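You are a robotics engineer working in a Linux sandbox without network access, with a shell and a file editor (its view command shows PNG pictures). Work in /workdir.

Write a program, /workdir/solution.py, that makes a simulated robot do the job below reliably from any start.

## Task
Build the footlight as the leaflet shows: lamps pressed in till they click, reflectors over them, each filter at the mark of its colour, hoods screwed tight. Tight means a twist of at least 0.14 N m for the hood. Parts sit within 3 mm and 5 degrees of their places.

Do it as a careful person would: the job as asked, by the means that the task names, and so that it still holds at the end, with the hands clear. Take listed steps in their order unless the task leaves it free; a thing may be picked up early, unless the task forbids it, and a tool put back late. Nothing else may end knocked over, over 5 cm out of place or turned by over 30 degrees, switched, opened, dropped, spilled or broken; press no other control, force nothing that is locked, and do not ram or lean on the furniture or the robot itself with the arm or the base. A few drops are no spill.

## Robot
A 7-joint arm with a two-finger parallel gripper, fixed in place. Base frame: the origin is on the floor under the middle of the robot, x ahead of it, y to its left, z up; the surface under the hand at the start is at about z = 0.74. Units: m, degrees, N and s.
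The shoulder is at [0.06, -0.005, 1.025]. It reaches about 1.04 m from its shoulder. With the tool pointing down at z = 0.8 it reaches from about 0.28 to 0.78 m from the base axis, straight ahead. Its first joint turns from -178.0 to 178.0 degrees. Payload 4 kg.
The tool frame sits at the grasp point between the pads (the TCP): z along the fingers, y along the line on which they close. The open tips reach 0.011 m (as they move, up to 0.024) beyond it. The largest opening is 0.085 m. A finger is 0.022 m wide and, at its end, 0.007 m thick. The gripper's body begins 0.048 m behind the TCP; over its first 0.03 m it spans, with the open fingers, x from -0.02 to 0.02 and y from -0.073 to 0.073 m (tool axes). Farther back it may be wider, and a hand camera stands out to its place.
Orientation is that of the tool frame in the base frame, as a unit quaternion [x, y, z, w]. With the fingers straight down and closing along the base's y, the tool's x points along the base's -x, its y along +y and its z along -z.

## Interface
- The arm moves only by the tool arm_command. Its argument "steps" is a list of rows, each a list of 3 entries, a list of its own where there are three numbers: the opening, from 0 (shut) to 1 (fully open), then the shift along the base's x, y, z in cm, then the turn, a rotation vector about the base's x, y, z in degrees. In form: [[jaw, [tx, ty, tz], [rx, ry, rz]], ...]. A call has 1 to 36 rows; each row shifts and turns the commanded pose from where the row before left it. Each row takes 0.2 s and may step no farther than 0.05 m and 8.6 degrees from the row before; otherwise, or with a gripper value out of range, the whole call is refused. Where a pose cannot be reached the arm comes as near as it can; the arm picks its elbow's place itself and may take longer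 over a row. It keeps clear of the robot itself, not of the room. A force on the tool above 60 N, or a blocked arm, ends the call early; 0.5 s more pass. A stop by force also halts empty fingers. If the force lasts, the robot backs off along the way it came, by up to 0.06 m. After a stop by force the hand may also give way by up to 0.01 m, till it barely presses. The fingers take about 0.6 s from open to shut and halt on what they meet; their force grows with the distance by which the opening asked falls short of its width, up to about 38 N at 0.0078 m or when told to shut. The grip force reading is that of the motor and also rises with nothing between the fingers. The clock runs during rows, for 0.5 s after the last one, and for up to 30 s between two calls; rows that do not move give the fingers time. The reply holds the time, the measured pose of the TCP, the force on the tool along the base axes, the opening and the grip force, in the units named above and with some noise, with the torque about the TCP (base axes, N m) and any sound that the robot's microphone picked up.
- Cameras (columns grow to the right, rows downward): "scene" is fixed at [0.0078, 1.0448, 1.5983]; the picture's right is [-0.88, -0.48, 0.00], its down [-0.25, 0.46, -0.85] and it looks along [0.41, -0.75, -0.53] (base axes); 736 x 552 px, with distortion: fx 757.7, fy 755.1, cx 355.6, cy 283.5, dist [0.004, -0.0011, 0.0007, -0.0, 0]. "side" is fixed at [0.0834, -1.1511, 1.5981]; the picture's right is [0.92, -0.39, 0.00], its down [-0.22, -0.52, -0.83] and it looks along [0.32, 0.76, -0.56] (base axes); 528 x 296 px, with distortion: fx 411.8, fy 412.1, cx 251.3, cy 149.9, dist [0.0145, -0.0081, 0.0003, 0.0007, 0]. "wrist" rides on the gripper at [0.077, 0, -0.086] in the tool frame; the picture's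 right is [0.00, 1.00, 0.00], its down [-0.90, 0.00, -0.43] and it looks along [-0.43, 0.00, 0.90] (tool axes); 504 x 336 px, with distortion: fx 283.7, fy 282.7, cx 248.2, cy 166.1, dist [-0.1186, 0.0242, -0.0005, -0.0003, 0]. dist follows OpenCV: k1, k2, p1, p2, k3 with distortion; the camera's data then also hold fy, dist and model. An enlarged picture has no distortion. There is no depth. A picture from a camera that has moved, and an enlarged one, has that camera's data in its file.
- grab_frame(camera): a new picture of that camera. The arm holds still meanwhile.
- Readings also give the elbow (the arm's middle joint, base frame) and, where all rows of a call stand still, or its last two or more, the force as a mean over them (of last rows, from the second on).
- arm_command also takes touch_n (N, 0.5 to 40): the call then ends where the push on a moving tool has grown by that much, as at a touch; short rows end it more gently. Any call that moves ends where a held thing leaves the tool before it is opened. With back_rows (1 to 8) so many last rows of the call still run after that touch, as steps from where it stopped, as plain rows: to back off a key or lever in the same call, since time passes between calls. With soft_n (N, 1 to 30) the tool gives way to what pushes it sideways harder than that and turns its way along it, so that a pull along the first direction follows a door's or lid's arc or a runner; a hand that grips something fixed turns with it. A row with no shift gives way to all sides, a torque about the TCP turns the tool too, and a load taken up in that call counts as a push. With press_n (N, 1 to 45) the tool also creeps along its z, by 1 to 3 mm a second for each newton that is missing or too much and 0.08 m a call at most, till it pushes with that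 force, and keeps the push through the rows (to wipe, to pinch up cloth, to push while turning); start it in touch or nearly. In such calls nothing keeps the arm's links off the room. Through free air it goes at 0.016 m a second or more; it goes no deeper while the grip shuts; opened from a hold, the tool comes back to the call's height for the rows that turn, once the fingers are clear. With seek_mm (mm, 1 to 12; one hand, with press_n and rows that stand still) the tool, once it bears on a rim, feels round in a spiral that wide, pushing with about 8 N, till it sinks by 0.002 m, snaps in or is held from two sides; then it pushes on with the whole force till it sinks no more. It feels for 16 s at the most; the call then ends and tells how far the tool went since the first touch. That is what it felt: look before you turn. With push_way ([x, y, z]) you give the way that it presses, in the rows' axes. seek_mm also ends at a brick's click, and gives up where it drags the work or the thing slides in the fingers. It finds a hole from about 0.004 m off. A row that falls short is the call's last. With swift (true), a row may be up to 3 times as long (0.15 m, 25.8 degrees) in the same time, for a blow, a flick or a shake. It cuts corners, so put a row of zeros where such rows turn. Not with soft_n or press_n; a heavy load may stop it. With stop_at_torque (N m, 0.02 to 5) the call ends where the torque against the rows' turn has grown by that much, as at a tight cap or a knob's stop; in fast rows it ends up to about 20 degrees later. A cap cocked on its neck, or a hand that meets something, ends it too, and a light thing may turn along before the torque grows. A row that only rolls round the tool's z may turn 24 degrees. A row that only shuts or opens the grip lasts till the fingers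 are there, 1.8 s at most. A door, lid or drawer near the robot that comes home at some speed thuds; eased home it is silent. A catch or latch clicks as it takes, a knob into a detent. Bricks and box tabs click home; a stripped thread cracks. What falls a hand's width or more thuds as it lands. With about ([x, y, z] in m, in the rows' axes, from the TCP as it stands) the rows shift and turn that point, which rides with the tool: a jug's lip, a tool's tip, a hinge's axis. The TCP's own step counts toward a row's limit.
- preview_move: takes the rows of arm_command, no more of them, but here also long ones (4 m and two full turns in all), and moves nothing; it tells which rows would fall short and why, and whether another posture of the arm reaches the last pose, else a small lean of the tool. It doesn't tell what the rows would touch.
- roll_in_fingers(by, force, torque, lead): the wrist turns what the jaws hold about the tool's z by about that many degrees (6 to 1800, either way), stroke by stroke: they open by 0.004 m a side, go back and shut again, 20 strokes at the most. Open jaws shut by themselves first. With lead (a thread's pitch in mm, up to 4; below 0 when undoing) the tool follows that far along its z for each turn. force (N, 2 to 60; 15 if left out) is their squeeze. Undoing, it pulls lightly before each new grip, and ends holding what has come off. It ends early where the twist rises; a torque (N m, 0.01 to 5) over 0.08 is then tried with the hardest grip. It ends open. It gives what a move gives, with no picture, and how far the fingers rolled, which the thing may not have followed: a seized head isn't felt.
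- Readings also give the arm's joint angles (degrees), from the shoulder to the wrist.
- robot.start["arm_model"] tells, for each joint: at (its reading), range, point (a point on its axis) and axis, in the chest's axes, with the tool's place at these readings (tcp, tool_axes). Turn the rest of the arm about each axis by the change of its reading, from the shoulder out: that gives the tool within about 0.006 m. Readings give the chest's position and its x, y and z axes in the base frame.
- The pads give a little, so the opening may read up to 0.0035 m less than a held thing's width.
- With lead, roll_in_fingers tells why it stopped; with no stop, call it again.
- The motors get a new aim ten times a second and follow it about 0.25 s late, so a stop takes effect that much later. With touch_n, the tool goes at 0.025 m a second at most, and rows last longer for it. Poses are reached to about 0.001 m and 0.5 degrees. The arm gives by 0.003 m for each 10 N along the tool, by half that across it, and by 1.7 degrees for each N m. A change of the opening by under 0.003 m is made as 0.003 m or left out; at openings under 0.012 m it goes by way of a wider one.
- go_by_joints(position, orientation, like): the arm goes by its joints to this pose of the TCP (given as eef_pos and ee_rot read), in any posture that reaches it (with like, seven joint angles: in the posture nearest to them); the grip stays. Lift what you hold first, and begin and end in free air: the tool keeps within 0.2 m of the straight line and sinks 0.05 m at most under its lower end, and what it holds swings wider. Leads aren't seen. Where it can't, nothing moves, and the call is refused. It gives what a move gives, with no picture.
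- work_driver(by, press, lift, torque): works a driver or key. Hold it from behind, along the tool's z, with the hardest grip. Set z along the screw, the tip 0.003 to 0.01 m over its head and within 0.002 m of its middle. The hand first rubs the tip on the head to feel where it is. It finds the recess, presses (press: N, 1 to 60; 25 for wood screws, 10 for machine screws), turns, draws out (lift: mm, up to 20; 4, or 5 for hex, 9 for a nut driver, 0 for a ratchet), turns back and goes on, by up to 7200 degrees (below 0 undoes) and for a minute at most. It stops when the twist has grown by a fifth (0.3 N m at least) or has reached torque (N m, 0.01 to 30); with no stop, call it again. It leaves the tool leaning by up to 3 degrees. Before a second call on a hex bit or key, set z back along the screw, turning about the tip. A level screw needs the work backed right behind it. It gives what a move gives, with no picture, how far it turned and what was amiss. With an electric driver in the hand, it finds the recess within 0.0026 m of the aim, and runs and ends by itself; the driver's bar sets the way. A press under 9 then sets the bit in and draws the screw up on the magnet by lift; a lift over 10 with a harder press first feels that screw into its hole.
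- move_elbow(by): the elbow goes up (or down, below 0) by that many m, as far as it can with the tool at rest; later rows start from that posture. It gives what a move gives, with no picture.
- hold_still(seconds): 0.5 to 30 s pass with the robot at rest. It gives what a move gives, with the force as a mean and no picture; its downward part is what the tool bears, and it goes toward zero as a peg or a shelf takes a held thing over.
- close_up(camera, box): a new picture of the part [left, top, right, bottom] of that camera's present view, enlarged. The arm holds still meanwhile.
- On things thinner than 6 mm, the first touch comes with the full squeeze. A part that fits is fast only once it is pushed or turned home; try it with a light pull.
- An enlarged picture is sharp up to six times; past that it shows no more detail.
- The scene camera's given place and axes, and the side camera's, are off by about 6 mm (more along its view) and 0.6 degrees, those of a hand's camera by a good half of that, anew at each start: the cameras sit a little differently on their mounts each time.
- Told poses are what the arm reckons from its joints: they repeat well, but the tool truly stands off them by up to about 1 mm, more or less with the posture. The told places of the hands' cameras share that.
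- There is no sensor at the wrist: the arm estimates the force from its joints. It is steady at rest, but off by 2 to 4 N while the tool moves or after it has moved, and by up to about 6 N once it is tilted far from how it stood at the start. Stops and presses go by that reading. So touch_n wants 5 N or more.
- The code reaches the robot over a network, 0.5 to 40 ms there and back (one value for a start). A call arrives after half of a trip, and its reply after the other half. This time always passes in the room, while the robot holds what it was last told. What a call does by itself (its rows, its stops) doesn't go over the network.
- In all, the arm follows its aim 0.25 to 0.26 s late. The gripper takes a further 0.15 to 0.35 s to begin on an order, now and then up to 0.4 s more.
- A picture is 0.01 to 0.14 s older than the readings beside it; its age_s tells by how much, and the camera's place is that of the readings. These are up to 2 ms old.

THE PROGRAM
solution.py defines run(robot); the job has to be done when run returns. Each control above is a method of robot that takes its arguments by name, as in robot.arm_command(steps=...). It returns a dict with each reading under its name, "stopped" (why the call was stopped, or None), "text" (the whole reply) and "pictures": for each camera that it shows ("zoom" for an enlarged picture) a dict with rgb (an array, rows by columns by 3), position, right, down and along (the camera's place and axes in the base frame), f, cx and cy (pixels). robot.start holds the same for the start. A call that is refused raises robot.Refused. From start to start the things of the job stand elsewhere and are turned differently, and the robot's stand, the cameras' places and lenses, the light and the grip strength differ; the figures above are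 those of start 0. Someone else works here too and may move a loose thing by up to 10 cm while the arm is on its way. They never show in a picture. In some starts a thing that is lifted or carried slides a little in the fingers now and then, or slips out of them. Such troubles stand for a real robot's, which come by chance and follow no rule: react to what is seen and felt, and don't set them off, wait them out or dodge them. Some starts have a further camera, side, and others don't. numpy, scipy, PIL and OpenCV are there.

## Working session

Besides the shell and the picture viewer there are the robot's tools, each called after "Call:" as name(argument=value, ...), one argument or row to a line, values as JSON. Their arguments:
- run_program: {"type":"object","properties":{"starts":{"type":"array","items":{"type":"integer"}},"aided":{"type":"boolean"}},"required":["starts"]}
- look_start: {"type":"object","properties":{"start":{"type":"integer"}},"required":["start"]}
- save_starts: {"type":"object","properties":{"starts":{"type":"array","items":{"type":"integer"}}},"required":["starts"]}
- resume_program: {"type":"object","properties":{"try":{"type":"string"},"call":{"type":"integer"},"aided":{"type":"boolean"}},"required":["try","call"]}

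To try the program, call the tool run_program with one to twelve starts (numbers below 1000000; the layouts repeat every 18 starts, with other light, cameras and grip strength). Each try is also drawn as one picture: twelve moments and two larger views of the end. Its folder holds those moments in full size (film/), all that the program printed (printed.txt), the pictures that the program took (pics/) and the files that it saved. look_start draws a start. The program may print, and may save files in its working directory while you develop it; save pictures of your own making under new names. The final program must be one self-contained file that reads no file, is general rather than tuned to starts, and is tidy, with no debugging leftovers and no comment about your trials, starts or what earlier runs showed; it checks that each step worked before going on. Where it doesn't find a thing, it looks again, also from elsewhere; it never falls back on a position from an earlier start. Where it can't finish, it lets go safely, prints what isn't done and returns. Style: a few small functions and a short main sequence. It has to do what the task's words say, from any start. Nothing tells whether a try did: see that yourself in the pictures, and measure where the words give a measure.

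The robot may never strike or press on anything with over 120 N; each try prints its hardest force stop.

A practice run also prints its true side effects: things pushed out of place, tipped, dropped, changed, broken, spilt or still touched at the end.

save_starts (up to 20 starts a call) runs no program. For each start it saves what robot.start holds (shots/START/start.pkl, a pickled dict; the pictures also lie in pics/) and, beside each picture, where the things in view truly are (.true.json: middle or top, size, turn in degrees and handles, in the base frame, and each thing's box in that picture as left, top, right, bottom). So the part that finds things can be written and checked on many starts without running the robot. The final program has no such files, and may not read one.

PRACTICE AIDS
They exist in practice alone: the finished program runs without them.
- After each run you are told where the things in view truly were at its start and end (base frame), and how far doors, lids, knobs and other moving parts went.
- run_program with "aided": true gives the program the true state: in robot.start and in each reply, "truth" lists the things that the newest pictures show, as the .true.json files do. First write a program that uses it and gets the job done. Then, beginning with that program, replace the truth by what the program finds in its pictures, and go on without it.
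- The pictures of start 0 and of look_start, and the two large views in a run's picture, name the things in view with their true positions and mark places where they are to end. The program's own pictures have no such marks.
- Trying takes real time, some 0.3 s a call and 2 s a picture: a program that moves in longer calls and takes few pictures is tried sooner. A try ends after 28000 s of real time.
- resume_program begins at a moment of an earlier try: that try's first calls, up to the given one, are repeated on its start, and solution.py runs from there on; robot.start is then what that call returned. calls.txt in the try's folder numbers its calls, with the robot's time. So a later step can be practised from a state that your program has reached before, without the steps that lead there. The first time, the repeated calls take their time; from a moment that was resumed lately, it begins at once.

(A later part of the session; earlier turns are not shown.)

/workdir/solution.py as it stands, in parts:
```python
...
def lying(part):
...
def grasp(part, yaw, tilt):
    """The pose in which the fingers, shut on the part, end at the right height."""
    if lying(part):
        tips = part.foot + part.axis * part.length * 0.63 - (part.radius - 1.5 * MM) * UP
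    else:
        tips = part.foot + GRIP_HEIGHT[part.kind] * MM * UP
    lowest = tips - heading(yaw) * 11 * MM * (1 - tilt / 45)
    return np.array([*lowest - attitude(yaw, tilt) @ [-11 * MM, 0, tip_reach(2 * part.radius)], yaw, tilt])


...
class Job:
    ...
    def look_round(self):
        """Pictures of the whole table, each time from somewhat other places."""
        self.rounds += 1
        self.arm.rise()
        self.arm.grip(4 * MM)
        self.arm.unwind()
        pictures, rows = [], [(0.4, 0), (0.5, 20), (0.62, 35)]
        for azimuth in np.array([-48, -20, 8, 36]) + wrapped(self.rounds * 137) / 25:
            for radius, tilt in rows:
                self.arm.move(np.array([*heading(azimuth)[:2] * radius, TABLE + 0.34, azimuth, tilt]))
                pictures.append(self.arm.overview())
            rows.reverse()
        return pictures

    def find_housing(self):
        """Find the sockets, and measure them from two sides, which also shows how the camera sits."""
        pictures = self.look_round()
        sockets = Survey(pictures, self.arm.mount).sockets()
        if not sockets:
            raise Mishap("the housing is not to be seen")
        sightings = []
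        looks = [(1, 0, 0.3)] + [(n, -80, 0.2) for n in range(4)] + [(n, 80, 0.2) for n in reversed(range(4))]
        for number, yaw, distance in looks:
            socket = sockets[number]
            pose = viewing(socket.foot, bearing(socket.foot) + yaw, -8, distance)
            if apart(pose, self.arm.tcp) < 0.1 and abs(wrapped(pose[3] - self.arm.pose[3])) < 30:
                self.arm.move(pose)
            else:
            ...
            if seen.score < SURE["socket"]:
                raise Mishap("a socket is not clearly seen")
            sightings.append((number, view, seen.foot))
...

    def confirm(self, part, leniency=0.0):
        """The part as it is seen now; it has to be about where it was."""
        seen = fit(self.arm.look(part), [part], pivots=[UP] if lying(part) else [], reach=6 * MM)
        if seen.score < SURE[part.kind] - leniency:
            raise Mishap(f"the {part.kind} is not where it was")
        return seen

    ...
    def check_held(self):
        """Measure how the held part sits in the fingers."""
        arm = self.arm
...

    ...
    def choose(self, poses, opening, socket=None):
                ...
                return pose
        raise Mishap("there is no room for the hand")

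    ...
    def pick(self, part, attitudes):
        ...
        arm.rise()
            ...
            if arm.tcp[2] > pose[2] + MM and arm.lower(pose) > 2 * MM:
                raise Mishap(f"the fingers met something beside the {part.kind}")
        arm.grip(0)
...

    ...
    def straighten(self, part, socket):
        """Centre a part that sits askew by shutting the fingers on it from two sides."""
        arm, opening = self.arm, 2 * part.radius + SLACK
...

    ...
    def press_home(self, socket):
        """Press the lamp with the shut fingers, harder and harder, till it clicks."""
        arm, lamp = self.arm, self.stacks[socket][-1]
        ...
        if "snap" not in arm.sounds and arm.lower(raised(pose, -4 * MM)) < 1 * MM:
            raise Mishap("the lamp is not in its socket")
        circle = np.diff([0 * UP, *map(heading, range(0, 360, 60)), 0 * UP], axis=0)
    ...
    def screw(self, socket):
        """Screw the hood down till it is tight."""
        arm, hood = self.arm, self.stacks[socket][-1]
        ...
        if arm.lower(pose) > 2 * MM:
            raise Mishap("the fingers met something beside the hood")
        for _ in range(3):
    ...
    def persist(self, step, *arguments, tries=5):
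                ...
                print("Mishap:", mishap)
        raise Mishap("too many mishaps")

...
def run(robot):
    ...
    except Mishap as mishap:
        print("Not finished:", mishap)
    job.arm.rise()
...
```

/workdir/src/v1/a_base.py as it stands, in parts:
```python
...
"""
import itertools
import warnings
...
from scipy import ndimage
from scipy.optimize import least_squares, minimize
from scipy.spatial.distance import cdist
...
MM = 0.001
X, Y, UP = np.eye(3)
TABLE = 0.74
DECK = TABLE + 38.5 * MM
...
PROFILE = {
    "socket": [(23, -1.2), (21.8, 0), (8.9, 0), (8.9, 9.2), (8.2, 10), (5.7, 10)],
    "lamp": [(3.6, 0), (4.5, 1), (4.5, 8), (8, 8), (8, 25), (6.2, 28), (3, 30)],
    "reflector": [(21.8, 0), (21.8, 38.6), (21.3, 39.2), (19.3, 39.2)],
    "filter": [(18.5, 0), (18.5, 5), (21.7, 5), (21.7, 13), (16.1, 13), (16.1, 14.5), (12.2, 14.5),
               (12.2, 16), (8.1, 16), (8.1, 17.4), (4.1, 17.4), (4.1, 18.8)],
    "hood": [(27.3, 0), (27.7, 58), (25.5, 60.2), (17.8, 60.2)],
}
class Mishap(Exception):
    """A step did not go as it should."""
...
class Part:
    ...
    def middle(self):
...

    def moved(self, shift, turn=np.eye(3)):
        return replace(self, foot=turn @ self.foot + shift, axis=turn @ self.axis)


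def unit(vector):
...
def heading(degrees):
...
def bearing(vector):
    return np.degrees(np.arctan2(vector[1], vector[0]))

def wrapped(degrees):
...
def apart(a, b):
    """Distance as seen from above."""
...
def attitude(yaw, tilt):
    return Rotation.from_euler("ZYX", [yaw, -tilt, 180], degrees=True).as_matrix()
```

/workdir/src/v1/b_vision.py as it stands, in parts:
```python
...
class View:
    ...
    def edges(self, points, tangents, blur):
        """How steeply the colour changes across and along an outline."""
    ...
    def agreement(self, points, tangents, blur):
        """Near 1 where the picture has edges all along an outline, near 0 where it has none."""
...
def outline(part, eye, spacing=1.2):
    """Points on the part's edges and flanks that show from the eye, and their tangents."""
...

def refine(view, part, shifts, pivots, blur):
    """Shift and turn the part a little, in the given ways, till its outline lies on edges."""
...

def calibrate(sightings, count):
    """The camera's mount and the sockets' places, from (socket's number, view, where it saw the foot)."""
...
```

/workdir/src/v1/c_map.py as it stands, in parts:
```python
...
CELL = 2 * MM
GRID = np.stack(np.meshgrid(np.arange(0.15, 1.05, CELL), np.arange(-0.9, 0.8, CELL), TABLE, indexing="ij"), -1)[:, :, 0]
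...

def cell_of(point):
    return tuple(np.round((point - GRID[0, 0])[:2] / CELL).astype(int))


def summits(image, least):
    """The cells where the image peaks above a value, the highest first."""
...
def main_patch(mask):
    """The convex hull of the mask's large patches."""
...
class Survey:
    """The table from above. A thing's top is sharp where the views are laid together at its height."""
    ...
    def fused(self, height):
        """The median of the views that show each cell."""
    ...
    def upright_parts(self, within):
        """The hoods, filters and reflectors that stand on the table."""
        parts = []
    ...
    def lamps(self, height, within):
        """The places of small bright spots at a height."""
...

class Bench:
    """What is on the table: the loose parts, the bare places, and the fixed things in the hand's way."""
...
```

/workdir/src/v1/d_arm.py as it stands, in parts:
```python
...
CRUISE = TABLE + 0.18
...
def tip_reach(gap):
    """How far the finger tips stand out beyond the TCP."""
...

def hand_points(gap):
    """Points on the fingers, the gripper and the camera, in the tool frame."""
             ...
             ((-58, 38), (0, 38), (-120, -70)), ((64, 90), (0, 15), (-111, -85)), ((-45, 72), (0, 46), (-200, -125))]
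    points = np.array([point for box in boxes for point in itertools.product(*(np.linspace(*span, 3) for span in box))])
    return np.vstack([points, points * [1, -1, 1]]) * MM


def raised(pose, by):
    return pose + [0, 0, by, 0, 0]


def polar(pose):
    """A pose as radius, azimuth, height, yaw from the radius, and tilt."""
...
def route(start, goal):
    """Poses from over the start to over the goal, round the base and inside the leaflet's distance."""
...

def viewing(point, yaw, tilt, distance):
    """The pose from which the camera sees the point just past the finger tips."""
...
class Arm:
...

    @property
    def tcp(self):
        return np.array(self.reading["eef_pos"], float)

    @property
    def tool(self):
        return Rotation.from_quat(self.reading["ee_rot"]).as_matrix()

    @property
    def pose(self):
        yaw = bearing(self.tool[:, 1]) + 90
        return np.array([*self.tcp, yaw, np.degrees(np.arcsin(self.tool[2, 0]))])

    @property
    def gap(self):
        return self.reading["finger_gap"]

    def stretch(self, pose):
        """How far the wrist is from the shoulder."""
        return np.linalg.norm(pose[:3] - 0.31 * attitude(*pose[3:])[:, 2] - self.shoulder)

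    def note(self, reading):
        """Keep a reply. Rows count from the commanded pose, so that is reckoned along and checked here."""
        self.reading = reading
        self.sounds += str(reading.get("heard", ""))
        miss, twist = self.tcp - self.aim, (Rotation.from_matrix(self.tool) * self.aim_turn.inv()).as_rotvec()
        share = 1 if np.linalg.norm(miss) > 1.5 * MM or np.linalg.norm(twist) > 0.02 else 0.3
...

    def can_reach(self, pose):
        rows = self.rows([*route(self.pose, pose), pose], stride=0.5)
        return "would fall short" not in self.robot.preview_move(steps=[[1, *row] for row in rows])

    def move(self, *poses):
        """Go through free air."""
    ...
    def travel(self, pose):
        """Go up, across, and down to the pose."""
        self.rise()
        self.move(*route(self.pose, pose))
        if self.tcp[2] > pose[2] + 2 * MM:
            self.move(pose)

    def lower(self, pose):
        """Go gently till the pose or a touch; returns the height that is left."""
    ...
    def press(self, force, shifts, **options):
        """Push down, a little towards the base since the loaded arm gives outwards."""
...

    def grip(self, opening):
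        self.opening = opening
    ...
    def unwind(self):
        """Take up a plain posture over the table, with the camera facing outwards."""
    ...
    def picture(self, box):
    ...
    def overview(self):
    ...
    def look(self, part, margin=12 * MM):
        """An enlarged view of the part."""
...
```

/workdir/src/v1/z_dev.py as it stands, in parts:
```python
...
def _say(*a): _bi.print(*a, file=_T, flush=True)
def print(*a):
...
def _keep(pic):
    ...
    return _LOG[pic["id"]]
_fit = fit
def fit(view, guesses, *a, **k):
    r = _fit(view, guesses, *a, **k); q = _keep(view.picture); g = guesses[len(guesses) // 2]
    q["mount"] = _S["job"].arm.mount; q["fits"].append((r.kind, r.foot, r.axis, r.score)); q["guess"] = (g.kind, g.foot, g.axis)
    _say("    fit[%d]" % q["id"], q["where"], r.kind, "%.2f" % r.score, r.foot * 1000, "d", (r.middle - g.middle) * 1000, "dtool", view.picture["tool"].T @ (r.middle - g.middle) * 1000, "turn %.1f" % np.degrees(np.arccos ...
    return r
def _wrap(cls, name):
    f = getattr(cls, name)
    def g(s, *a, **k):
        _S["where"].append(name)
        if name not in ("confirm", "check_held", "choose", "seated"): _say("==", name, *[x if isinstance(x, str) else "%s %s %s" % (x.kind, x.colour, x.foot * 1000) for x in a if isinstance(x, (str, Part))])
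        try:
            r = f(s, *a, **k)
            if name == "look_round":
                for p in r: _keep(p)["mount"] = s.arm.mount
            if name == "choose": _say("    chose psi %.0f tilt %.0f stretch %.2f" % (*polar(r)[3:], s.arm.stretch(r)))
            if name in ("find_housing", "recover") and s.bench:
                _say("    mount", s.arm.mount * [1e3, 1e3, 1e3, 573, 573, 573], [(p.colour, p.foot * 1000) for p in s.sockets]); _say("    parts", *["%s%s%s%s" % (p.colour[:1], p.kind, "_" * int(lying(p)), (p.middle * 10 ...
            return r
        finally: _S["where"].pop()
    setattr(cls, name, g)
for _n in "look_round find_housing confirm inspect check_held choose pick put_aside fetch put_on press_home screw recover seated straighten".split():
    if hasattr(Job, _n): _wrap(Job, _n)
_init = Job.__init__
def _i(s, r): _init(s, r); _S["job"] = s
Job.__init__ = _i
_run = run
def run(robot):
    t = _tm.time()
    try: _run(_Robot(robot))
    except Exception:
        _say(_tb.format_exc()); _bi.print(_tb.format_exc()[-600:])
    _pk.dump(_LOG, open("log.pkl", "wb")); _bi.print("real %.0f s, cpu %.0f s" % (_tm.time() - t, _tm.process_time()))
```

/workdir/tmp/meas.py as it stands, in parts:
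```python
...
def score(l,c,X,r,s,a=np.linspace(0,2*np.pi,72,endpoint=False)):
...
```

View /workdir/tmp/o.png

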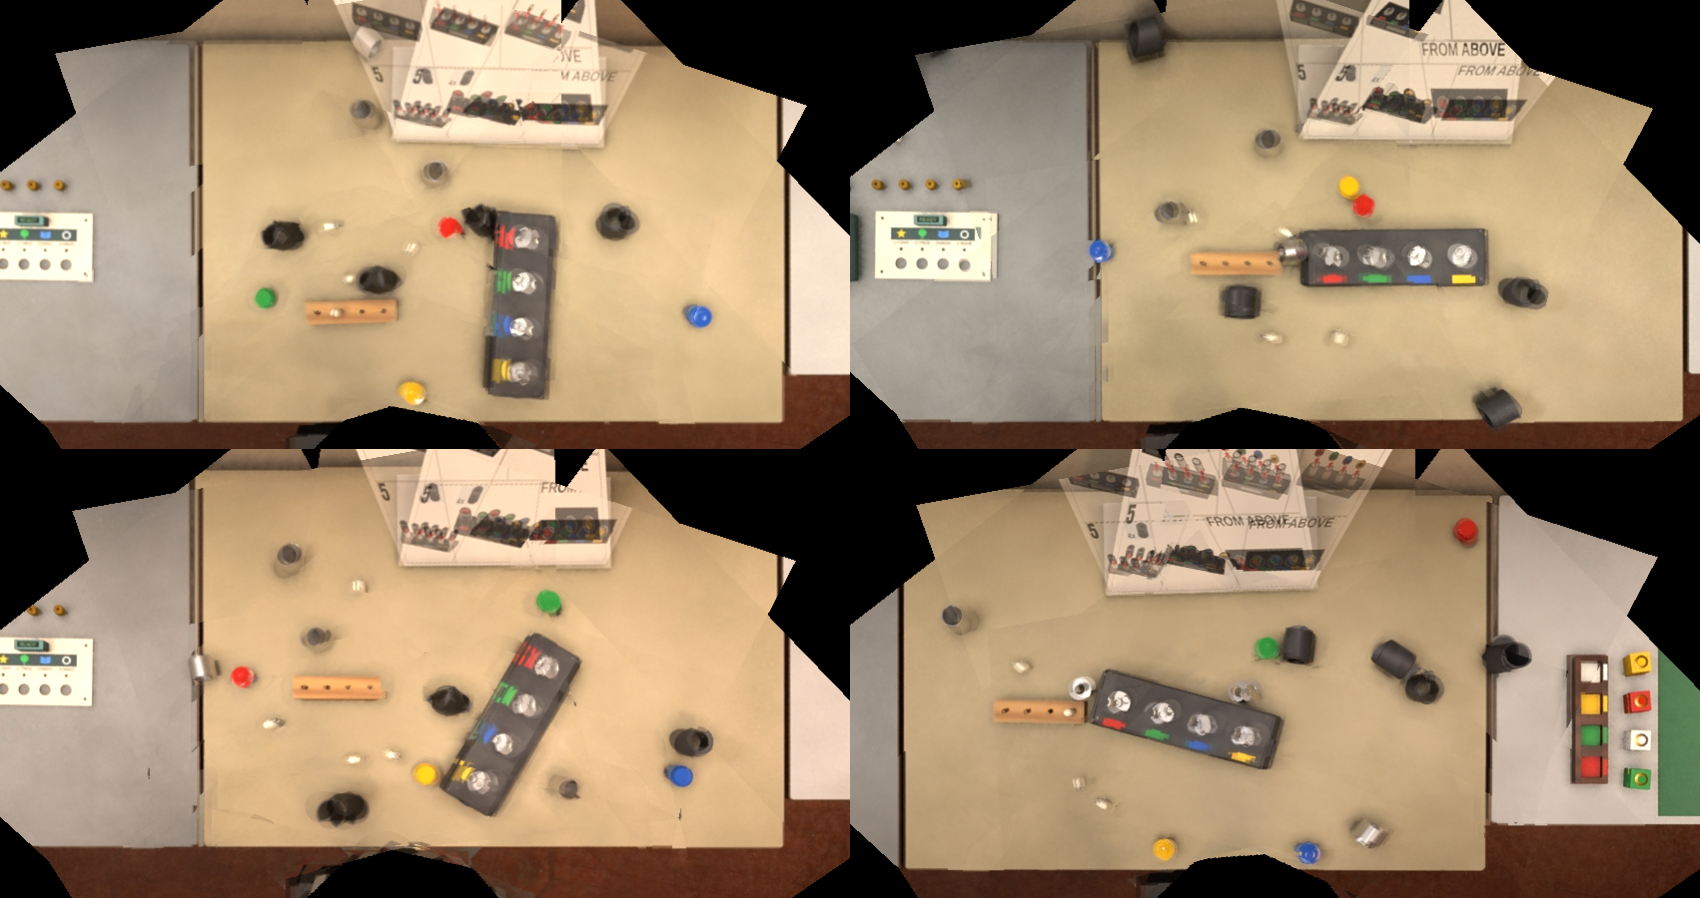

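```bash
cd /workdir; cp -r src/v1 src/v2; sed -i 's#src/v1#src/v2#g' build.sh tmp/env.py
python3 - <<'E'
p='src/v2/a_base.py'; s=open(p).read()
s=s.replace("from scipy.optimize import","from scipy.linalg import null_space\nfrom scipy.optimize import")
s=s.replace('"reflector": [(21.8, 0),','"reflector": [(9.2, 0), (21.8, 0),').replace('"hood": [(27.3, 0),','"hood": [(23.8, 0), (27.3, 0),')
s=s.replace('''    def moved(self, shift, turn=np.eye(3)):
        return replace(self, foot=turn @ self.foot + shift, axis=turn @ self.axis)
''','''    @property
    def standing(self):
        """On either end."""
        return abs(self.axis[2]) > 0.93

    @property
    def bottom(self):
        return self.points(6)[:, 2].min()

    def moved(self, shift, turn=np.eye(3)):
        return replace(self, foot=turn @ self.foot + shift, axis=turn @ self.axis)

    def resting(self, spot, axis):
        """The part over a spot and down on its height, pointing along an axis."""
        part = replace(self, foot=spot - axis * self.length / 2, axis=axis)
        return part.moved((spot[2] - part.bottom) * UP)

    def points(self, spacing):
        """Points all over the part, so many mm apart."""
        corners = np.array([(0, 0), *PROFILE[self.kind], (0, self.length / MM)])
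        r, h = np.vstack([np.linspace(a, b, int(np.linalg.norm(b - a) / spacing) + 2)
                          for a, b in zip(corners, corners[1:])]).T
        angles = np.linspace(0, 2 * np.pi, int(2 * np.pi * r.max() / spacing) + 9)
        ring = np.column_stack([np.cos(angles), np.sin(angles)]) @ null_space([self.axis]).T
        return self.foot + MM * (r[:, None, None] * ring + h[:, None, None] * self.axis).reshape(-1, 3)
''')
s=s.replace("np.arctan2(vector[1], vector[0])","np.arctan2(vector[..., 1], vector[..., 0])")
s=s.replace('''    return Rotation.from_euler("ZYX", [yaw, -tilt, 180], degrees=True).as_matrix()''','''    return Rotation.from_euler("ZYX", np.stack(np.broadcast_arrays(yaw, -tilt, 180), -1), degrees=True).as_matrix()''')
open(p,'w').write(s)

p='src/v2/b_vision.py'; s=open(p).read()
a=s.index('def refine('); b=s.index('def calibrate(')
s=s[:a]+'''def match(views, part, blur, offsets=np.zeros((1, 3))):
    """How well the part's outline shows in the views, for each of some offsets."""
    outlines = [(view, *outline(part, view.eye, spacing=min(1.2 * blur, 3))) for view in views]
    return np.mean([view.agreement(points + offsets[:, None], tangents, blur) for view, points, tangents in outlines], 0)


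def refine(views, part, shifts, pivots, blur):
    """Shift and turn the part a little, in the given ways, till its outline lies on edges."""
    outlines = [(view, *outline(part, view.eye)) for view in views]

    def motion(x):
        turn = Rotation.from_rotvec(0.08 * x[len(shifts):] @ np.reshape(pivots, (-1, 3))).as_matrix()
        return part.middle - turn @ part.middle + x[:len(shifts)] @ np.array(shifts) * MM, turn

    def cost(x):
        shift, turn = motion(x)
        return -sum(np.sqrt(view.edges(points[None] @ turn.T + shift, tangents @ turn.T, blur)[0]).mean()
                    for view, points, tangents in outlines)

    simplex = np.eye(len(shifts) + len(pivots) + 1)[:, 1:] * 0.3 * blur
    best = minimize(cost, simplex[0], method="Nelder-Mead", options=dict(initial_simplex=simplex, xatol=0.02))
    return part.moved(*motion(best.x))


def fit(views, guesses, shifts=(X, Y), pivots=(), reach=8 * MM, blur=3):
    """The best match to the views within reach of the guesses, with its score."""
    pixel = np.linalg.norm(guesses[0].middle - views[0].eye) / views[0].picture["f"]
    steps = np.linspace(-reach, reach, 2 * int(reach / pixel / blur) + 3)
    offsets = np.stack(np.meshgrid(steps, steps), -1).reshape(-1, 2) @ np.array(shifts[:2])
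    rough, fine = [], []
    for guess in guesses:
        scores = match(views, guess, blur, offsets)
        rough.append(replace(guess.moved(offsets[scores.argmax()]), score=scores.max()))
    for part in sorted(rough, key=lambda part: -part.score)[:blur]:
        for finer in range(blur - 1, 1, -2):
            part = refine(views, part, shifts, pivots, finer)
        part = refine(views, part, shifts, pivots, 1)
        fine.append(replace(part, score=float(match(views, part, 1)[0])))
    return max(fine, key=lambda part: part.score)


def fit_in_depth(view, part, depths, pivots=(), reach=8 * MM):
    """As fit, but the part's distance is taken from its size in one view."""
    ray = unit(part.middle - view.eye)
    sideways = unit(np.cross(view.axes[:, 1], ray))
    guesses = [part.moved(ray * depth * MM) for depth in depths]
    return fit([view], guesses, (sideways, np.cross(ray, sideways), 3 * ray), pivots, reach)


'''+s[b:]
open(p,'w').write(s)

p='src/v2/c_map.py'; s=open(p).read()
s=s.replace('''def cell_of(point):
    return tuple(np.round((point - GRID[0, 0])[:2] / CELL).astype(int))
''','''def cell_of(points):
    return tuple(np.clip((points[..., k] - GRID[0, 0, k]) / CELL + 0.5, 0, GRID.shape[k] - 1).astype(int) for k in (0, 1))
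''')
a=s.index('class Bench:')
s=s[:a].rstrip()+'''

    def blots(self, within):
        """The places of whatever else differs from the table, the plainest first."""
        colours = np.nan_to_num(self.fused(0.02))
        usual = cv2.medianBlur(np.uint8(np.clip(128 + 100 * colours, 0, 255)), 91) / 100 - 1.28
        odd = np.minimum(abs(colours - usual).max(-1), 0.4) * within
        return [GRID[cell] for cell in summits(cv2.GaussianBlur(odd, (0, 0), 6), 0.16)]


class Bench:
    """What is on the table: loose parts, blots that may be fallen parts, bare places and fixed things."""

    def __init__(self, survey, sockets):
        centre, along = (sockets[0].foot + sockets[-1].foot) / 2, unit(sockets[-1].foot - sockets[0].foot)
        housing = (abs((GRID - centre) @ along) < 0.18) & (abs((GRID - centre) @ np.cross(UP, along)) < 0.055)
        room = survey.table & ~housing
        leaflet = main_patch((survey.ground == "pale") & room)
        rack = main_patch((survey.ground == "wood") & room)
        room &= ~leaflet
        self.parts = survey.upright_parts(room)
        for part in self.parts:
            room &= apart(GRID, part.foot) > part.radius + 4 * MM
        self.blots = survey.blots(ndimage.binary_erosion(room & ~rack, iterations=5))
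        self.parts += [Part("lamp", at) for at in survey.lamps(0.033, room & rack)]
        self.parts += [Part("lamp", at - 15 * MM * X, X) for at in survey.lamps(0.01, room & ~rack)]
        self.bare = ndimage.distance_transform_edt(room & (survey.ground == "table")) * CELL
        self.inland = ndimage.distance_transform_edt(survey.table) * CELL
        slope = np.minimum(0.02 + 3 * CELL * np.cumsum(leaflet, axis=0), 0.28)
        self.fixed = np.select([leaflet, housing, rack], [TABLE + slope, DECK, TABLE + 0.016]).astype(np.float32)


class Relief:
    """How high things stand on the table, widened by several margins (mm)."""

    def __init__(self, heights, parts):
        heights = heights.copy()
        for part in parts:
            points = part.points(1.6)
            np.maximum.at(heights, cell_of(points), points[:, 2].astype(np.float32))
        self.widened = {margin: cv2.dilate(heights, cv2.getStructuringElement(cv2.MORPH_ELLIPSE, (margin + 1,) * 2))
                        for margin in (2, 4, 6, 10, 14)}

    def under(self, points, margin=14):
        return self.widened[margin][cell_of(points)]

    def room(self, points):
        """The margin by which the points clear everything; the lowest ones need it only sideways."""
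        rise = (points[:, 2] - points[:, 2].min()) / 4
        return max((margin for margin in self.widened
                    if (points[:, 2] - np.minimum(rise, margin * MM) > self.under(points, margin)).all()), default=0)


'''
open(p,'w').write(s)

p='src/v2/d_arm.py'; s=open(p).read()
s=s.replace('''def hand_points(gap):''','''@functools.cache
def hand_points(gap):''')
s=s.replace('''    points = np.array([point for box in boxes for point in itertools.product(*(np.linspace(*span, 3) for span in box))])
    return np.vstack([points, points * [1, -1, 1]]) * MM
''','''    points = np.array([point for box in boxes for point in
                       itertools.product(*(np.linspace(low, high, int((high - low) / 14) + 2) for low, high in box))])
    return np.vstack([points, points * [1, -1, 1]]) * MM


def placed(points, poses):
    """Points of the tool frame in the base frame, for one pose or several."""
    return poses[..., None, :3] + points @ attitude(poses[..., 3], poses[..., 4]).swapaxes(-1, -2)
''')
s=s.replace('''def viewing(''','''def track(start, via, goal, straighten):
    """Poses a row apart, by way of a place; the hand may straighten meanwhile."""
    corners = np.array([start[:2], via[:2], goal[:2]])
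    gone = np.cumsum([0, *apart(corners[1:], corners[:-1]) + 1e-6])
    first, last = polar(start), polar(goal)
    share = np.linspace(0, 1, int(max(gone[-1] / 0.024, *abs(last - first)[3:] / 7)) + 2)
    places = np.column_stack([np.interp(share * gone[-1], gone, column) for column in corners.T])
    height, yaw, tilt = (first[2:] + np.outer(share, last[2:] - first[2:])).T
    return np.column_stack([places, height, bearing(places) + yaw, tilt * (1 - straighten * np.sin(np.pi * share))])


def viewing(''')
s=s.replace('''    def stretch(self, pose):
        """How far the wrist is from the shoulder."""
        return np.linalg.norm(pose[:3] - 0.31 * attitude(*pose[3:])[:, 2] - self.shoulder)
''','''    def stretch(self, poses):
        """How far the wrist is from the shoulder."""
        return np.linalg.norm(placed(-0.31 * UP[None], poses)[..., 0, :] - self.shoulder, axis=-1)
''')
s=s.replace('''    def can_reach(self, pose):
        rows = self.rows([*route(self.pose, pose), pose], stride=0.5)
        return''','''    def can_follow(self, poses):
        rows = self.rows([*poses[:-1][::len(poses) // 24 + 1], poses[-1]], stride=0.5)
        return''')
s=s.replace('''        """Go up, across, and down to the pose."""
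        self.rise()
''','''        """Go up, across, and down to the pose."""
        if apart(pose, self.tcp) < 0.01 and max(abs(polar(pose) - polar(self.pose))[3:]) < 10:
            return self.move(pose)
        self.rise()
''')
open(p,'w').write(s)
p='src/v2/a_base.py'; s=open(p).read(); s=s.replace("import itertools","import functools\nimport itertools"); open(p,'w').write(s)
E
cat > src/v2/e_job.py <<'E'
# ---------------------------------------------------------------- grips

# Heights in mm: of the finger tips over a standing part's lower end, and of the pads along a lying part.
TIPS = {"lamp": 12, "reflector": 10, "filter": 3, "hood": 28}
PADS = {"lamp": 19, "reflector": 25.5, "filter": 18.5, "hood": 43.5}
SLACK = 10 * MM
YAWS = range(-135, 136, 15)
TILTS = (-15, 0, 15, 30, 45)


def in_hand(part, pose):
    """The part in the tool frame, once the fingers have shut on it."""
    held = part.moved(-pose[:3]).moved(0, attitude(*pose[3:]).T)
    axis = unit(held.axis * (Y if abs(held.axis[1]) > 0.7 else 1 - Y))
    return replace(held, foot=held.middle * (1 - Y) - axis * held.length / 2, axis=axis)


def endwise(held):
    return abs(held.axis[1]) > 0.7


def width(held):
    return held.length if endwise(held) else 2 * held.radius


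def upright_tilt(held):
    """The hand's tilt at which the held part stands upright."""
    return 90 if endwise(held) else np.degrees(np.arctan2(held.axis[0], -held.axis[2]))


def regrips(held):
    """How often the part has to be put down before the hand can set it upright."""
    return (abs(upright_tilt(held)) + 38) // 90


def grasp(part, yaw, tilt):
    """The pose in which the fingers, shut on the part, end at the right height."""
    turn, held = attitude(yaw, tilt), in_hand(part, np.array([0, 0, 0, yaw, tilt]))
    corner = 11 * MM * abs(turn[2]).sum()
    if part.standing:
        pads = part.middle + part.axis / part.axis[2] * (TIPS[part.kind] * MM + corner - part.length / 2)
    else:
        pads = part.middle + (part.radius - 8 * MM) * UP if endwise(held) else part.foot + part.axis * PADS[part.kind] * MM
        pads[2] = max(pads[2], part.bottom + 1.5 * MM + corner)
    return np.array([*pads - turn[:, 2] * (tip_reach(width(held)) - 11 * MM), yaw, tilt])


def grasps(part):
    yaws = bearing(part.foot) + np.array(YAWS) if part.standing else bearing(part.axis) + np.arange(0, 360, 90)
    return [grasp(part, yaw, tilt) for yaw in yaws for tilt in TILTS]


def setting(held, foot, yaw):
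    """The pose in which the held part stands upright on a place."""
    return np.array([*foot - attitude(yaw, upright_tilt(held)) @ held.foot, yaw, upright_tilt(held)])


def laying(held, spot, yaw):
    """The pose that leaves the held part on a spot, upright if it can be, else lying."""
    tilts = wrapped(upright_tilt(held) + np.array([0, -90, 90, 180]))
    tilt = tilts[abs(tilts) < 52][-1 if held.kind == "lamp" else 0]
    part = held.moved(0, attitude(yaw, tilt))
    return np.array([*spot - [*part.middle[:2], part.bottom], yaw, tilt])


# ---------------------------------------------------------------- the job

STEPS = ["lamp", "click", "reflector", "filter", "hood", "twist"]
# The height of a part's foot over the boss after each step, in mm.
SEAT = {"lamp": 3.7, "click": 2.5, "reflector": 0.3, "filter": 35.2, "hood": -1, "twist": -6.7}
# The least score of a part that is really there.
SURE = {"socket": 0.5, "lamp": 0.35, "reflector": 0.45, "filter": 0.45, "hood": 0.45}


def on_socket(socket, step):
    """The part of this step, as it sits afterwards."""
    kind = {"click": "lamp", "twist": "hood"}.get(step, step)
    return Part(kind, socket.foot + SEAT[step] * MM * UP, colour=socket.colour if kind == "filter" else "")


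class Job:
    def __init__(self, robot):
        self.arm = Arm(robot)
        self.done = {}
        self.bench = self.held = self.lost = None
        self.rounds = 0

    # Planning

    def relief(self, but=None):
        """Everything that is in the way, leaving out one socket's stack."""
        if not self.bench:
            return Relief(np.zeros(GRID.shape[:2], np.float32), [])
        stacks = [part for socket, steps in self.done.items() if socket is not but
                  for part in [socket, *(on_socket(socket, step) for step in steps)]]
        return Relief(self.bench.fixed, self.bench.parts + stacks + [Part("hood", at) for at in self.bench.blots])

    def effort(self, pose, opening, relief):
        """How awkward a pose is for the arm and the hand; infinite where it can't be."""
        least, most = np.sort(self.arm.stretch(np.array([pose, raised(pose, max(0, CRUISE - pose[2]))])))
        if least < 0.24 or most > 0.72 or abs(polar(pose)[3]) > 140:
            return np.inf
        room = relief.room(placed(hand_points(round(opening, 3)), pose))
        strain = max(0, most - 0.68) + max(0, 0.38 - least)
        return 0.4 * abs(pose[4]) + 0.05 * abs(polar(pose)[3]) + 300 * strain - 3 * room if room else np.inf

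    def choose(self, poses, effort):
        """The least awkward of the poses that the arm reaches."""
        efforts = np.array([effort(pose) for pose in poses])
        for best in np.argsort(efforts)[:12]:
            if efforts[best] < np.inf and self.arm.can_follow([*route(self.arm.pose, poses[best]), poses[best]]):
                return poses[best]
        raise Mishap("there is no room for the hand")

    def grasp_effort(self, part, relief):
        def effort(pose):
            held = in_hand(part, pose)
            return self.effort(pose, width(held) + SLACK, relief) + 50 * regrips(held) + 20 * endwise(held)
        return effort

    def ways(self, goal):
        """Ways for the held part to over the goal, those first from which it could fall least far."""
        relief, start, ways = self.relief(), self.arm.pose, []
        load = self.held.points(10)
        body = np.vstack([load, hand_points(round(width(self.held), 3))[::3]])
        vias = GRID[::25, ::25][self.bench.inland[::25, ::25] > 0.1]
        vias = vias[apart(vias, start) + apart(vias, goal) < apart(start, goal) + 0.25]
        for via, straighten in itertools.product([start, *vias], (0, 1)):
            way = track(start, via, goal, straighten)
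            points = placed(body, way)
            needed = way[:, 2] + (np.maximum(relief.under(points), TABLE) + 0.02 - points[..., 2]).max(1)
            needed = ndimage.maximum_filter1d(needed, 3)
            falls = needed - way[:, 2] + points[:, :len(load), 2].min(1) - TABLE
            falls += 0.1 * (self.bench.fixed[cell_of(way)] > 0)
            way[:, 2] = needed
            if 0.24 < self.arm.stretch(way).min() and self.arm.stretch(way).max() < 0.725:
                ways.append(((falls + 0.02).sum() + 0.5 * straighten, way))
        return [way for _, way in sorted(ways, key=lambda entry: entry[0])]

    # Looking

    def look_round(self):
        """Pictures of the whole table, each time from somewhat other places."""
        self.rounds += 1
        self.arm.rise()
        self.arm.grip(4 * MM)
        self.arm.unwind()
        pictures, rows = [], [(0.4, 0), (0.5, 20), (0.62, 35)]
        for azimuth in np.array([-48, -20, 8, 36]) + wrapped(self.rounds * 137) / 25:
            for radius, tilt in rows:
                self.arm.move(np.array([*heading(azimuth)[:2] * radius, TABLE + 0.34, azimuth, tilt]))
                pictures.append(self.arm.overview())
            rows.reverse()
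        return pictures

    def find_housing(self):
        """Find the sockets, and measure them from two sides, which also shows how the camera sits."""
        arm, pictures, sightings = self.arm, self.look_round(), []
        sockets = Survey(pictures, arm.mount).sockets()
        if not sockets:
            raise Mishap("the housing is not to be seen")
        for yaw, distance, numbers in [(0, 0.3, [1]), (-80, 0.2, [0, 1, 2, 3]), (80, 0.2, [3, 2, 1, 0])]:
            for number in numbers:
                socket = sockets[number]
                go = arm.travel if number == numbers[0] else arm.move
                go(viewing(socket.foot, bearing(socket.foot) + yaw, -8 if yaw else 0, distance))
                view = arm.look(socket)
                seen = fit_in_depth(view, socket, range(-16, 17, 4), reach=12 * MM)
                if seen.score < SURE["socket"]:
                    raise Mishap("a socket is not clearly seen")
                sightings.append((number, view, seen.foot))
        arm.mount, feet = calibrate(sightings, len(sockets))
        self.done = {replace(socket, foot=foot): [] for socket, foot in zip(sockets, feet)}
        self.bench = Bench(Survey(pictures, arm.mount), list(self.done))
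        for part in self.bench.parts:
            part.score = float(part.standing)

    def map_again(self):
        """Map the table anew; of the parts that have not stayed put it isn't known how they rest."""
        known = [part for part in self.bench.parts if part.score]
        self.bench = Bench(Survey(self.look_round(), self.arm.mount), list(self.done))
        for number, part in enumerate(self.bench.parts):
            same = [old for old in known if old.kind == part.kind and apart(old.middle, part.middle) < 6 * MM]
            self.bench.parts[number] = same[0] if same else part

    def view_from(self, part, attitudes, margin):
        relief = self.relief()
        poses = [viewing(part.middle, yaw, tilt, 0.26) for yaw, tilt in attitudes]
        self.arm.travel(self.choose(poses, lambda pose: self.effort(pose, self.arm.opening, relief)))
        return self.arm.look(part, margin)

    def inspect(self, part, reach):
        """Find how a part rests near where it is thought to be; None if it isn't there."""
        spot, azimuth = part.middle * (1 - UP), bearing(part.middle)
        near = self.bench.fixed[apart(GRID, spot) < reach]
        levels = [level for level, there in [(TABLE, near < DECK - MM), (DECK, near > DECK - MM)] if there.any()]
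        axes = [UP, -UP, *map(heading, range(0, 360, 10))]
        guesses = [part.resting(spot + level * UP, axis) for level in levels for axis in axes]
        if part.kind == "lamp" and levels == [TABLE]:
            views = [self.view_from(guesses[0], [(azimuth, tilt) for tilt in (0, 20, 40)], reach + 0.01)]
            seen = fit(views, guesses[2:], pivots=[UP], reach=reach)
            if seen.score > SURE["lamp"]:
                return seen
        first = [(azimuth + yaw, tilt) for yaw in (-45, -60) for tilt in (-25, 45)]
        second = [(azimuth + yaw, tilt) for yaw in (45, 60) for tilt in (-25, 45)]
        views = [self.view_from(guesses[0], attitudes, reach + 0.02) for attitudes in (first, second)]
        seen = fit(views, guesses, (X, Y, UP), (X, Y, UP), reach, blur=5)
        return seen if seen.score > SURE[part.kind] else None

    def confirm(self, part, leniency):
        """The part as it is seen now; it has to be about where it was."""
        seen = fit([self.arm.look(part)], [part], pivots=[] if part.standing else [UP], reach=6 * MM)
        if seen.score < SURE[part.kind] - leniency:
            raise Mishap(f"the {part.kind} is not where it was")
        return seen

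    def check_held(self):
        """Measure how the held part sits in the fingers."""
        arm = self.arm
        part = self.held.moved(arm.tcp, arm.tool)
        if part.kind == "lamp":
            seen = fit([arm.look(part)], [part], (part.axis, arm.tool[:, 1]), reach=10 * MM)
        else:
            seen = fit_in_depth(arm.look(part, 20 * MM), part, range(-4, 17, 4), [arm.tool[:, 1]], reach=12 * MM)
        if seen.score < SURE[part.kind] - 0.1:
            raise Mishap(f"the {part.kind} sits askew in the fingers")
        self.held = seen.moved(-arm.tcp).moved(0, arm.tool.T)

    def misfit(self, part):
        """How far the part is seen off its place or above it; infinite if it isn't there."""
        seen = fit_in_depth(self.arm.look(part), part, [-6, -3, 0, 3], pivots=[X, Y], reach=6 * MM)
        if seen.score < SURE[part.kind]:
            return np.inf
        leaning = np.hypot(*seen.axis[:2]) * part.radius
        return max(apart(seen.middle, part.middle), seen.middle[2] - part.middle[2], leaning)

    # Handling

    def pick(self, part):
        """Shut the fingers on the part, looking again on the way down."""
        arm = self.arm
        pose = self.choose(grasps(part), self.grasp_effort(part, self.relief()))
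        gap = width(in_hand(part, pose))
        tips = placed(hand_points(round(gap + SLACK, 3)), pose)[:, 2].min()
        arm.rise()
        arm.grip(gap + SLACK)
        arm.travel(raised(pose, part.points(6)[:, 2].max() + 0.012 - tips))
        for leniency in (0, 0.15):
            seen = self.confirm(part, leniency)
            turn = 0 if part.standing else wrapped(bearing(seen.axis) - bearing(part.axis))
            part, pose = seen, grasp(seen, pose[3] + turn, pose[4])
            if apart(pose, arm.tcp) > 0.7 * MM or abs(turn) > 2:
                arm.move(np.array([*pose[:2], arm.aim[2], *pose[3:]]))
            if arm.tcp[2] > pose[2] + 1.5 * MM and arm.lower(pose) > 2 * MM:
                raise Mishap(f"the fingers met something beside the {part.kind}")
        arm.grip(0)
        self.held = in_hand(part, arm.pose)
        if abs(arm.gap - gap) > 3 * MM:
            self.let_go()
            raise Mishap(f"the {part.kind} is not well in the fingers")

    def carry(self, goal):
        for way in self.ways(goal)[:20]:
            if self.arm.can_follow(way):
                return self.arm.move(*way)
        self.arm.travel(raised(goal, max(0, CRUISE - goal[2])))

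    def let_go(self):
        part = self.held.moved(self.arm.tcp, self.arm.tool)
        self.arm.grip(max(width(self.held), self.arm.gap) + SLACK)
        self.held = None
        return replace(part, score=0.0)

    def put_aside(self):
        """Put the held part on a bare place, so that it is well to be taken up again."""
        relief, held = self.relief(), self.held

        def effort(pose):
            part = held.moved(pose[:3], attitude(*pose[3:]))
            again = pose if part.standing else grasp(part, bearing(-part.axis), 45)
            return sum(self.effort(at, 2 * part.radius + 0.04, relief) for at in (pose, again)) + 200 * apart(pose, self.arm.tcp)

        spots = GRID[::10, ::10][(self.bench.bare[::10, ::10] > 0.05) & (self.bench.inland[::10, ::10] > 0.12)]
        spots = sorted(spots[abs(np.hypot(*spots.T[:2]) - 0.55) < 0.1], key=lambda spot: apart(spot, self.arm.tcp))
        pose = self.choose([laying(held, spot, bearing(spot) + yaw) for spot in spots[:120:4] for yaw in YAWS], effort)
        self.carry(pose)
        self.arm.lower(raised(pose, -0.5 * MM))
        part = self.let_go()
        self.bench.parts.append(part)
        return part

    def take(self, part):
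        """Take a part from the table; a neighbour that leaves no room for the hand is put aside first."""
        self.bench.parts.remove(part)
        if not part.score:
            part = self.inspect(part, 16 * MM)
        if not part:
            raise Mishap("a part is not where it was")
        if min(map(self.grasp_effort(part, self.relief()), grasps(part))) == np.inf:
            neighbours = [other for other in self.bench.parts if apart(other.middle, part.middle) < 0.1]
            if neighbours:
                neighbour = min(neighbours, key=lambda other: apart(other.middle, part.middle) - other.radius)
                self.bench.parts.remove(neighbour)
                self.bench.parts.append(part)
                self.pick(neighbour if neighbour.score else self.inspect(neighbour, 16 * MM) or neighbour)
                self.put_aside()
                self.bench.parts.remove(part)
        self.pick(part)

    def fetch(self, wanted):
        """Take up such a part, held so that it can be set upright."""
        fitting = [part for part in self.bench.parts if (part.kind, part.colour) == (wanted.kind, wanted.colour)]
        if not fitting:
            self.lost = self.lost or wanted
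            raise Mishap(f"no {wanted.kind} is to be seen")
        self.take(min(fitting, key=lambda part: np.hypot(*part.foot[:2])))
        for _ in range(4):
            if not regrips(self.held):
                return
            self.take(self.put_aside())
        raise Mishap(f"the {wanted.kind} can't be turned upright")

    def put_on(self, part, socket):
        """Lower the held part to its place on the socket and let go."""
        arm, relief = self.arm, self.relief(but=socket)
        poses = [setting(self.held, part.foot, bearing(part.foot) + yaw) for yaw in YAWS]
        pose = self.choose(poses, lambda pose: self.effort(pose, width(self.held) + SLACK, relief))
        entry = self.relief().under(part.foot) - part.foot[2] + 5 * MM
        self.carry(pose)
        for _ in range(2):
            self.check_held()
            pose = setting(self.held, part.foot, pose[3])
            arm.move(raised(pose, entry + 0.01), raised(pose, entry))
            arm.sounds = ""
            left = arm.lower(raised(pose, -3.5 * MM * (part.kind == "lamp") - 1.5 * MM)) 
            left = arm.tcp[2] - pose[2]
            if left > 2.5 * MM and part.kind != "filter" and arm.gap > 8 * MM:
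                arm.press(9, np.zeros((6, 3)), seek_mm=5)
                left = arm.tcp[2] - pose[2]
            if -2.4 * MM < left < (7 if part.kind == "filter" else 2.5) * MM or arm.gap < 8 * MM:
                self.let_go()
                return arm.move(raised(arm.pose, 0.045))
            arm.move(raised(arm.pose, entry + 0.015 - left))
        raise Mishap(f"the {part.kind} does not go in")

    def over(self, part, socket, opening, turns=(0,)):
        """The yaw in which the hand can take the part from straight above, also when turned."""
        relief = self.relief(but=socket)
        poses = [grasp(part, bearing(part.foot) + yaw, 0) for yaw in YAWS]
        return self.choose(poses, lambda pose: sum(self.effort(pose + [0, 0, 0, turn, 0], opening, relief)
                                                   for turn in turns))[3]

    def straighten(self, part, socket):
        """Centre a part that sits askew by shutting the fingers on it from two sides."""
        arm, opening = self.arm, 2 * part.radius + SLACK
        yaw = self.over(part, socket, opening, turns=(0, 90))
        for turn in (0, 90):
            pose = raised(grasp(part, yaw + turn, 0), -6 * MM * (part.kind == "filter"))
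            arm.grip(opening + 4 * MM)
            arm.travel(raised(pose, 0.05))
            arm.lower(pose)
            arm.grip(2 * part.radius - 2 * MM)
            arm.grip(opening)
        arm.move(raised(pose, 0.05))

    def check_seat(self, part, socket):
        """See that the part in view sits in its place, setting it right if need be."""
        misfit = self.misfit(part)
        if 2.2 * MM < misfit < np.inf:
            self.straighten(part, socket)
            misfit = self.misfit(part)
        if misfit > 3.5 * MM:
            self.lost = part
            raise Mishap(f"the {part.kind} is not in its place")

    def add(self, socket, step):
        part = on_socket(socket, step)
        self.fetch(part)
        self.put_on(part, socket)
        self.check_seat(part, socket)

    def press_home(self, socket, step):
        """Press the lamp with the shut fingers, harder and harder, till it clicks."""
        arm, lamp = self.arm, on_socket(socket, step)
        pose = np.array([*lamp.foot + (lamp.length + tip_reach(0)) * UP, self.over(lamp, socket, 0), 0])
        arm.grip(0)
        arm.travel(raised(pose, 0.012))
        if "snap" not in arm.sounds and arm.lower(raised(pose, -4 * MM)) < 1 * MM:
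            self.done[socket].pop()
            self.lost = lamp
            raise Mishap("the lamp is not in its socket")
        circle = np.diff([0 * UP, *map(heading, range(0, 360, 60)), 0 * UP], axis=0)
        for force, rocking in [(15, 0), (25, 0), (35, 0), (45, 0), (45, 1.5), (30, 2.5), (45, 2.5)]:
            if "snap" not in arm.sounds:
                drift = (arm.tcp - pose[:3] - 0.1 * MM * np.array(arm.reading["force"])) * (1 - UP)
                arm.press(force, [-drift, *circle * rocking * MM])
        arm.move(raised(pose, 0.03))
        if "snap" not in arm.sounds:
            raise Mishap("the lamp has not clicked")

    def screw(self, socket, step):
        """Screw the hood down till it is tight."""
        arm, hood = self.arm, on_socket(socket, "hood")
        opening = 2 * hood.radius + SLACK
        pose = raised(grasp(hood, self.over(hood, socket, opening), 0), 9 * MM)
        arm.travel(raised(pose, 0.036))
        if arm.lower(pose) > 2 * MM:
            raise Mishap("the fingers met something beside the hood")
        tight = any("torque" in (arm.roll(1200)["stopped"] or "") for _ in range(3))
        arm.grip(opening)
        arm.move(raised(arm.pose, 0.05))
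        if not tight or self.misfit(on_socket(socket, step)) > 2.5 * MM:
            raise Mishap("the hood is not down and tight")

    # Mishaps

    def search(self):
        """Look for the lost part: at the blots on the map, and where it was last."""
        lost, blots = self.lost, self.bench.blots
        if any((part.kind, part.colour) == (lost.kind, lost.colour) and part.standing and not part.score
               for part in self.bench.parts):
            return
        places = [(at, 16 * MM) for at in sorted(blots, key=lambda at: apart(at, lost.middle))[:3]]
        for at, reach in [*places, (lost.middle, 45 * MM)]:
            part = self.inspect(lost.resting(at, UP), reach)
            if part:
                self.bench.blots = [at for at in blots if apart(at, part.middle) > 0.045]
                self.bench.parts = [other for other in self.bench.parts if apart(other.middle, part.middle) > 0.025]
                self.bench.parts.append(part)
                if part.bottom > DECK - 0.01:
                    self.take(part)
                    self.put_aside()
                return

    def recover(self):
        """After a mishap: free the hand, map the table anew, and find what has fallen."""
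        arm = self.arm
        if self.held:
            arm.grip(0)
            if arm.gap > 8 * MM:
                self.put_aside()
            else:
                self.lost, self.held = self.held.moved(arm.tcp, arm.tool), None
        if self.bench:
            self.map_again()
        if self.lost:
            self.search()
            self.lost = None

    def persist(self, action, *arguments, tries=6):
        for attempt in range(tries):
            try:
                if attempt:
                    self.recover()
                return action(*arguments)
            except (Mishap, self.arm.robot.Refused) as mishap:
                print("Mishap:", mishap)
        raise Mishap("too many mishaps")

    def build(self, socket, last):
        """Do the socket's steps up to the last one."""
        while last not in self.done[socket]:
            step = STEPS[len(self.done[socket])]
            {"click": self.press_home, "twist": self.screw}.get(step, self.add)(socket, step)
            self.done[socket].append(step)


def run(robot):
    warnings.simplefilter("ignore", RuntimeWarning)
    job = Job(robot)
    try:
        job.persist(job.find_housing)
        for last in ("click", "reflector", "filter", "twist"):
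            for socket in job.done:
                job.persist(job.build, socket, last)
    except Mishap as mishap:
        print("Not finished:", mishap)
    job.arm.rise()
E
python3 - <<'E'
p='/workdir/src/v2/d_arm.py'; s=open(p).read()
s=s.replace('''    def grip(self''','''    def roll(self, degrees):
        return self.note(self.robot.roll_in_fingers(by=degrees, force=15, torque=0.3, lead=2.5))

    def grip(self''')
open(p,'w').write(s)
p='/workdir/src/v2/e_job.py'; s=open(p).read()
s=s.replace('''            left = arm.lower(raised(pose, -3.5 * MM * (part.kind == "lamp") - 1.5 * MM)) \n''','''            arm.lower(raised(pose, -3 * MM))\n''')
open(p,'w').write(s)

p='/workdir/src/v2/z_dev.py'; s=open(p).read()
a=s.index('_fit = fit'); b=s.index('_init = Job')
s=s[:a]+'''_fit = fit
def fit(views, guesses, *a, **k):
    t = _tm.process_time(); r = _fit(views, guesses, *a, **k); g = guesses[0] if len(guesses) > 20 else min(guesses, key=lambda g: abs(g.foot - _S.get("nominal", g).foot).sum())
    for view in views:
        q = _keep(view.picture); q["mount"] = _S["job"].arm.mount; q["fits"].append((r.kind, r.foot, r.axis, r.score)); q["guess"] = (g.kind, g.foot, g.axis); q["nviews"] = len(views); q["reach"] = a[2] if len(a) > 2 else k.get("reach")
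    _say("    fit[%d]" % q["id"], q["where"].split("/")[-1], r.kind, "%.2f" % r.score, r.middle * 1000, "d", (r.middle - g.middle) * 1000, "ax", (r.axis * 100).astype(int), "%.0fs" % (_tm.process_time() - t))
    return r
_fid = fit_in_depth
def fit_in_depth(view, part, *a, **k):
    _S["nominal"] = part; r = _fid(view, part, *a, **k); del _S["nominal"]; return r
def _wrap(cls, name):
    f = getattr(cls, name)
    def g(s, *a, **k):
        _S["where"].append(name); t = _tm.process_time()
        if name not in ("confirm", "check_held", "choose", "misfit", "ways"): _say("==", name, *[x if isinstance(x, str) else "%s %s %s" % (x.kind, x.colour, x.middle * 1000) for x in a if isinstance(x, (str, Part))])
        if name == "carry": _S["drop"] = _RNG.random() < INJECT
        try:
            r = f(s, *a, **k)
            if name == "look_round":
                for p in r: _keep(p)["mount"] = s.arm.mount
            if name == "choose": _say("    chose psi %.0f tilt %.0f stretch %.2f %.0fs" % (*polar(r)[3:], s.arm.stretch(r), _tm.process_time() - t))
            if name == "ways": _say("    ways", len(r), "%.0fs" % (_tm.process_time() - t), *([(placed(s.held.points(10), r[0])[..., 2].min(1) * 100 - 74).round().astype(int)] if r else []))
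            if name in ("find_housing", "map_again") and s.bench:
                if name == "find_housing": _say("    mount", s.arm.mount * [1e3, 1e3, 1e3, 573, 573, 573], [(p.colour, p.foot * 1000) for p in s.done])
                _say("    parts", *["%s%s%s%s" % (p.colour[:1], p.kind[0], "?" * int(not p.score), (p.middle * 1000).astype(int)[:2]) for p in s.bench.parts], "blots", *[(b * 1000).astype(int)[:2] for b in s.bench.blots])
            return r
        finally:
            _S["where"].pop()
            if name == "carry": _S["drop"] = False
    setattr(cls, name, g)
for _n in "look_round find_housing map_again confirm inspect check_held choose pick put_aside fetch put_on press_home screw recover misfit straighten carry ways search".split():
    if hasattr(Job, _n): _wrap(Job, _n)
INJECT = 0.0
_RNG = np.random.default_rng(_tm.time_ns() % 2 ** 32)
_cmd = Arm.command
def _command(s, rows, **k):
    if _S.get("drop") and len(rows) > 2:
        _S["drop"] = False; n = int(_RNG.integers(1, len(rows))); j = min((s.gap + 0.012) / 0.085, 1)
        s.note(s.robot.arm_command(steps=[[0, *r] for r in rows[:max(n - 2, 0)]] + [[j, *r] for r in rows[max(n - 2, 0):n + 1]]))
        s.aim, s.aim_turn = s.tcp, Rotation.from_matrix(s.tool)
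        s.reading["stopped"] = "INJECTED drop of %s in row %d/%d at %s" % (_S["job"].held.kind, n, len(rows), (s.tcp * 1000).astype(int)); return s.reading
    return _cmd(s, rows, **k)
Arm.command = _command
'''+s[b:]
open(p,'w').write(s)
E
cat > build.sh <<'E'
#!/bin/sh
# ./build.sh dev [drop probability] -> with logging ; ./build.sh -> final
cd /workdir; if [ "$1" = dev ]; then cat src/v2/[a-z]_*.py | sed "s/^INJECT = .*/INJECT = ${2:-0}/" > solution.py; else cat src/v2/[a-y]_*.py > solution.py; fi; python3 -m py_compile solution.py && rm -rf __pycache__
E
./build.sh dev; python3 -m pyflakes solution.py 2>&1 | head; python3 -V
```

```text
python3.13: No module named pyflakes
Python 3.13.15
```

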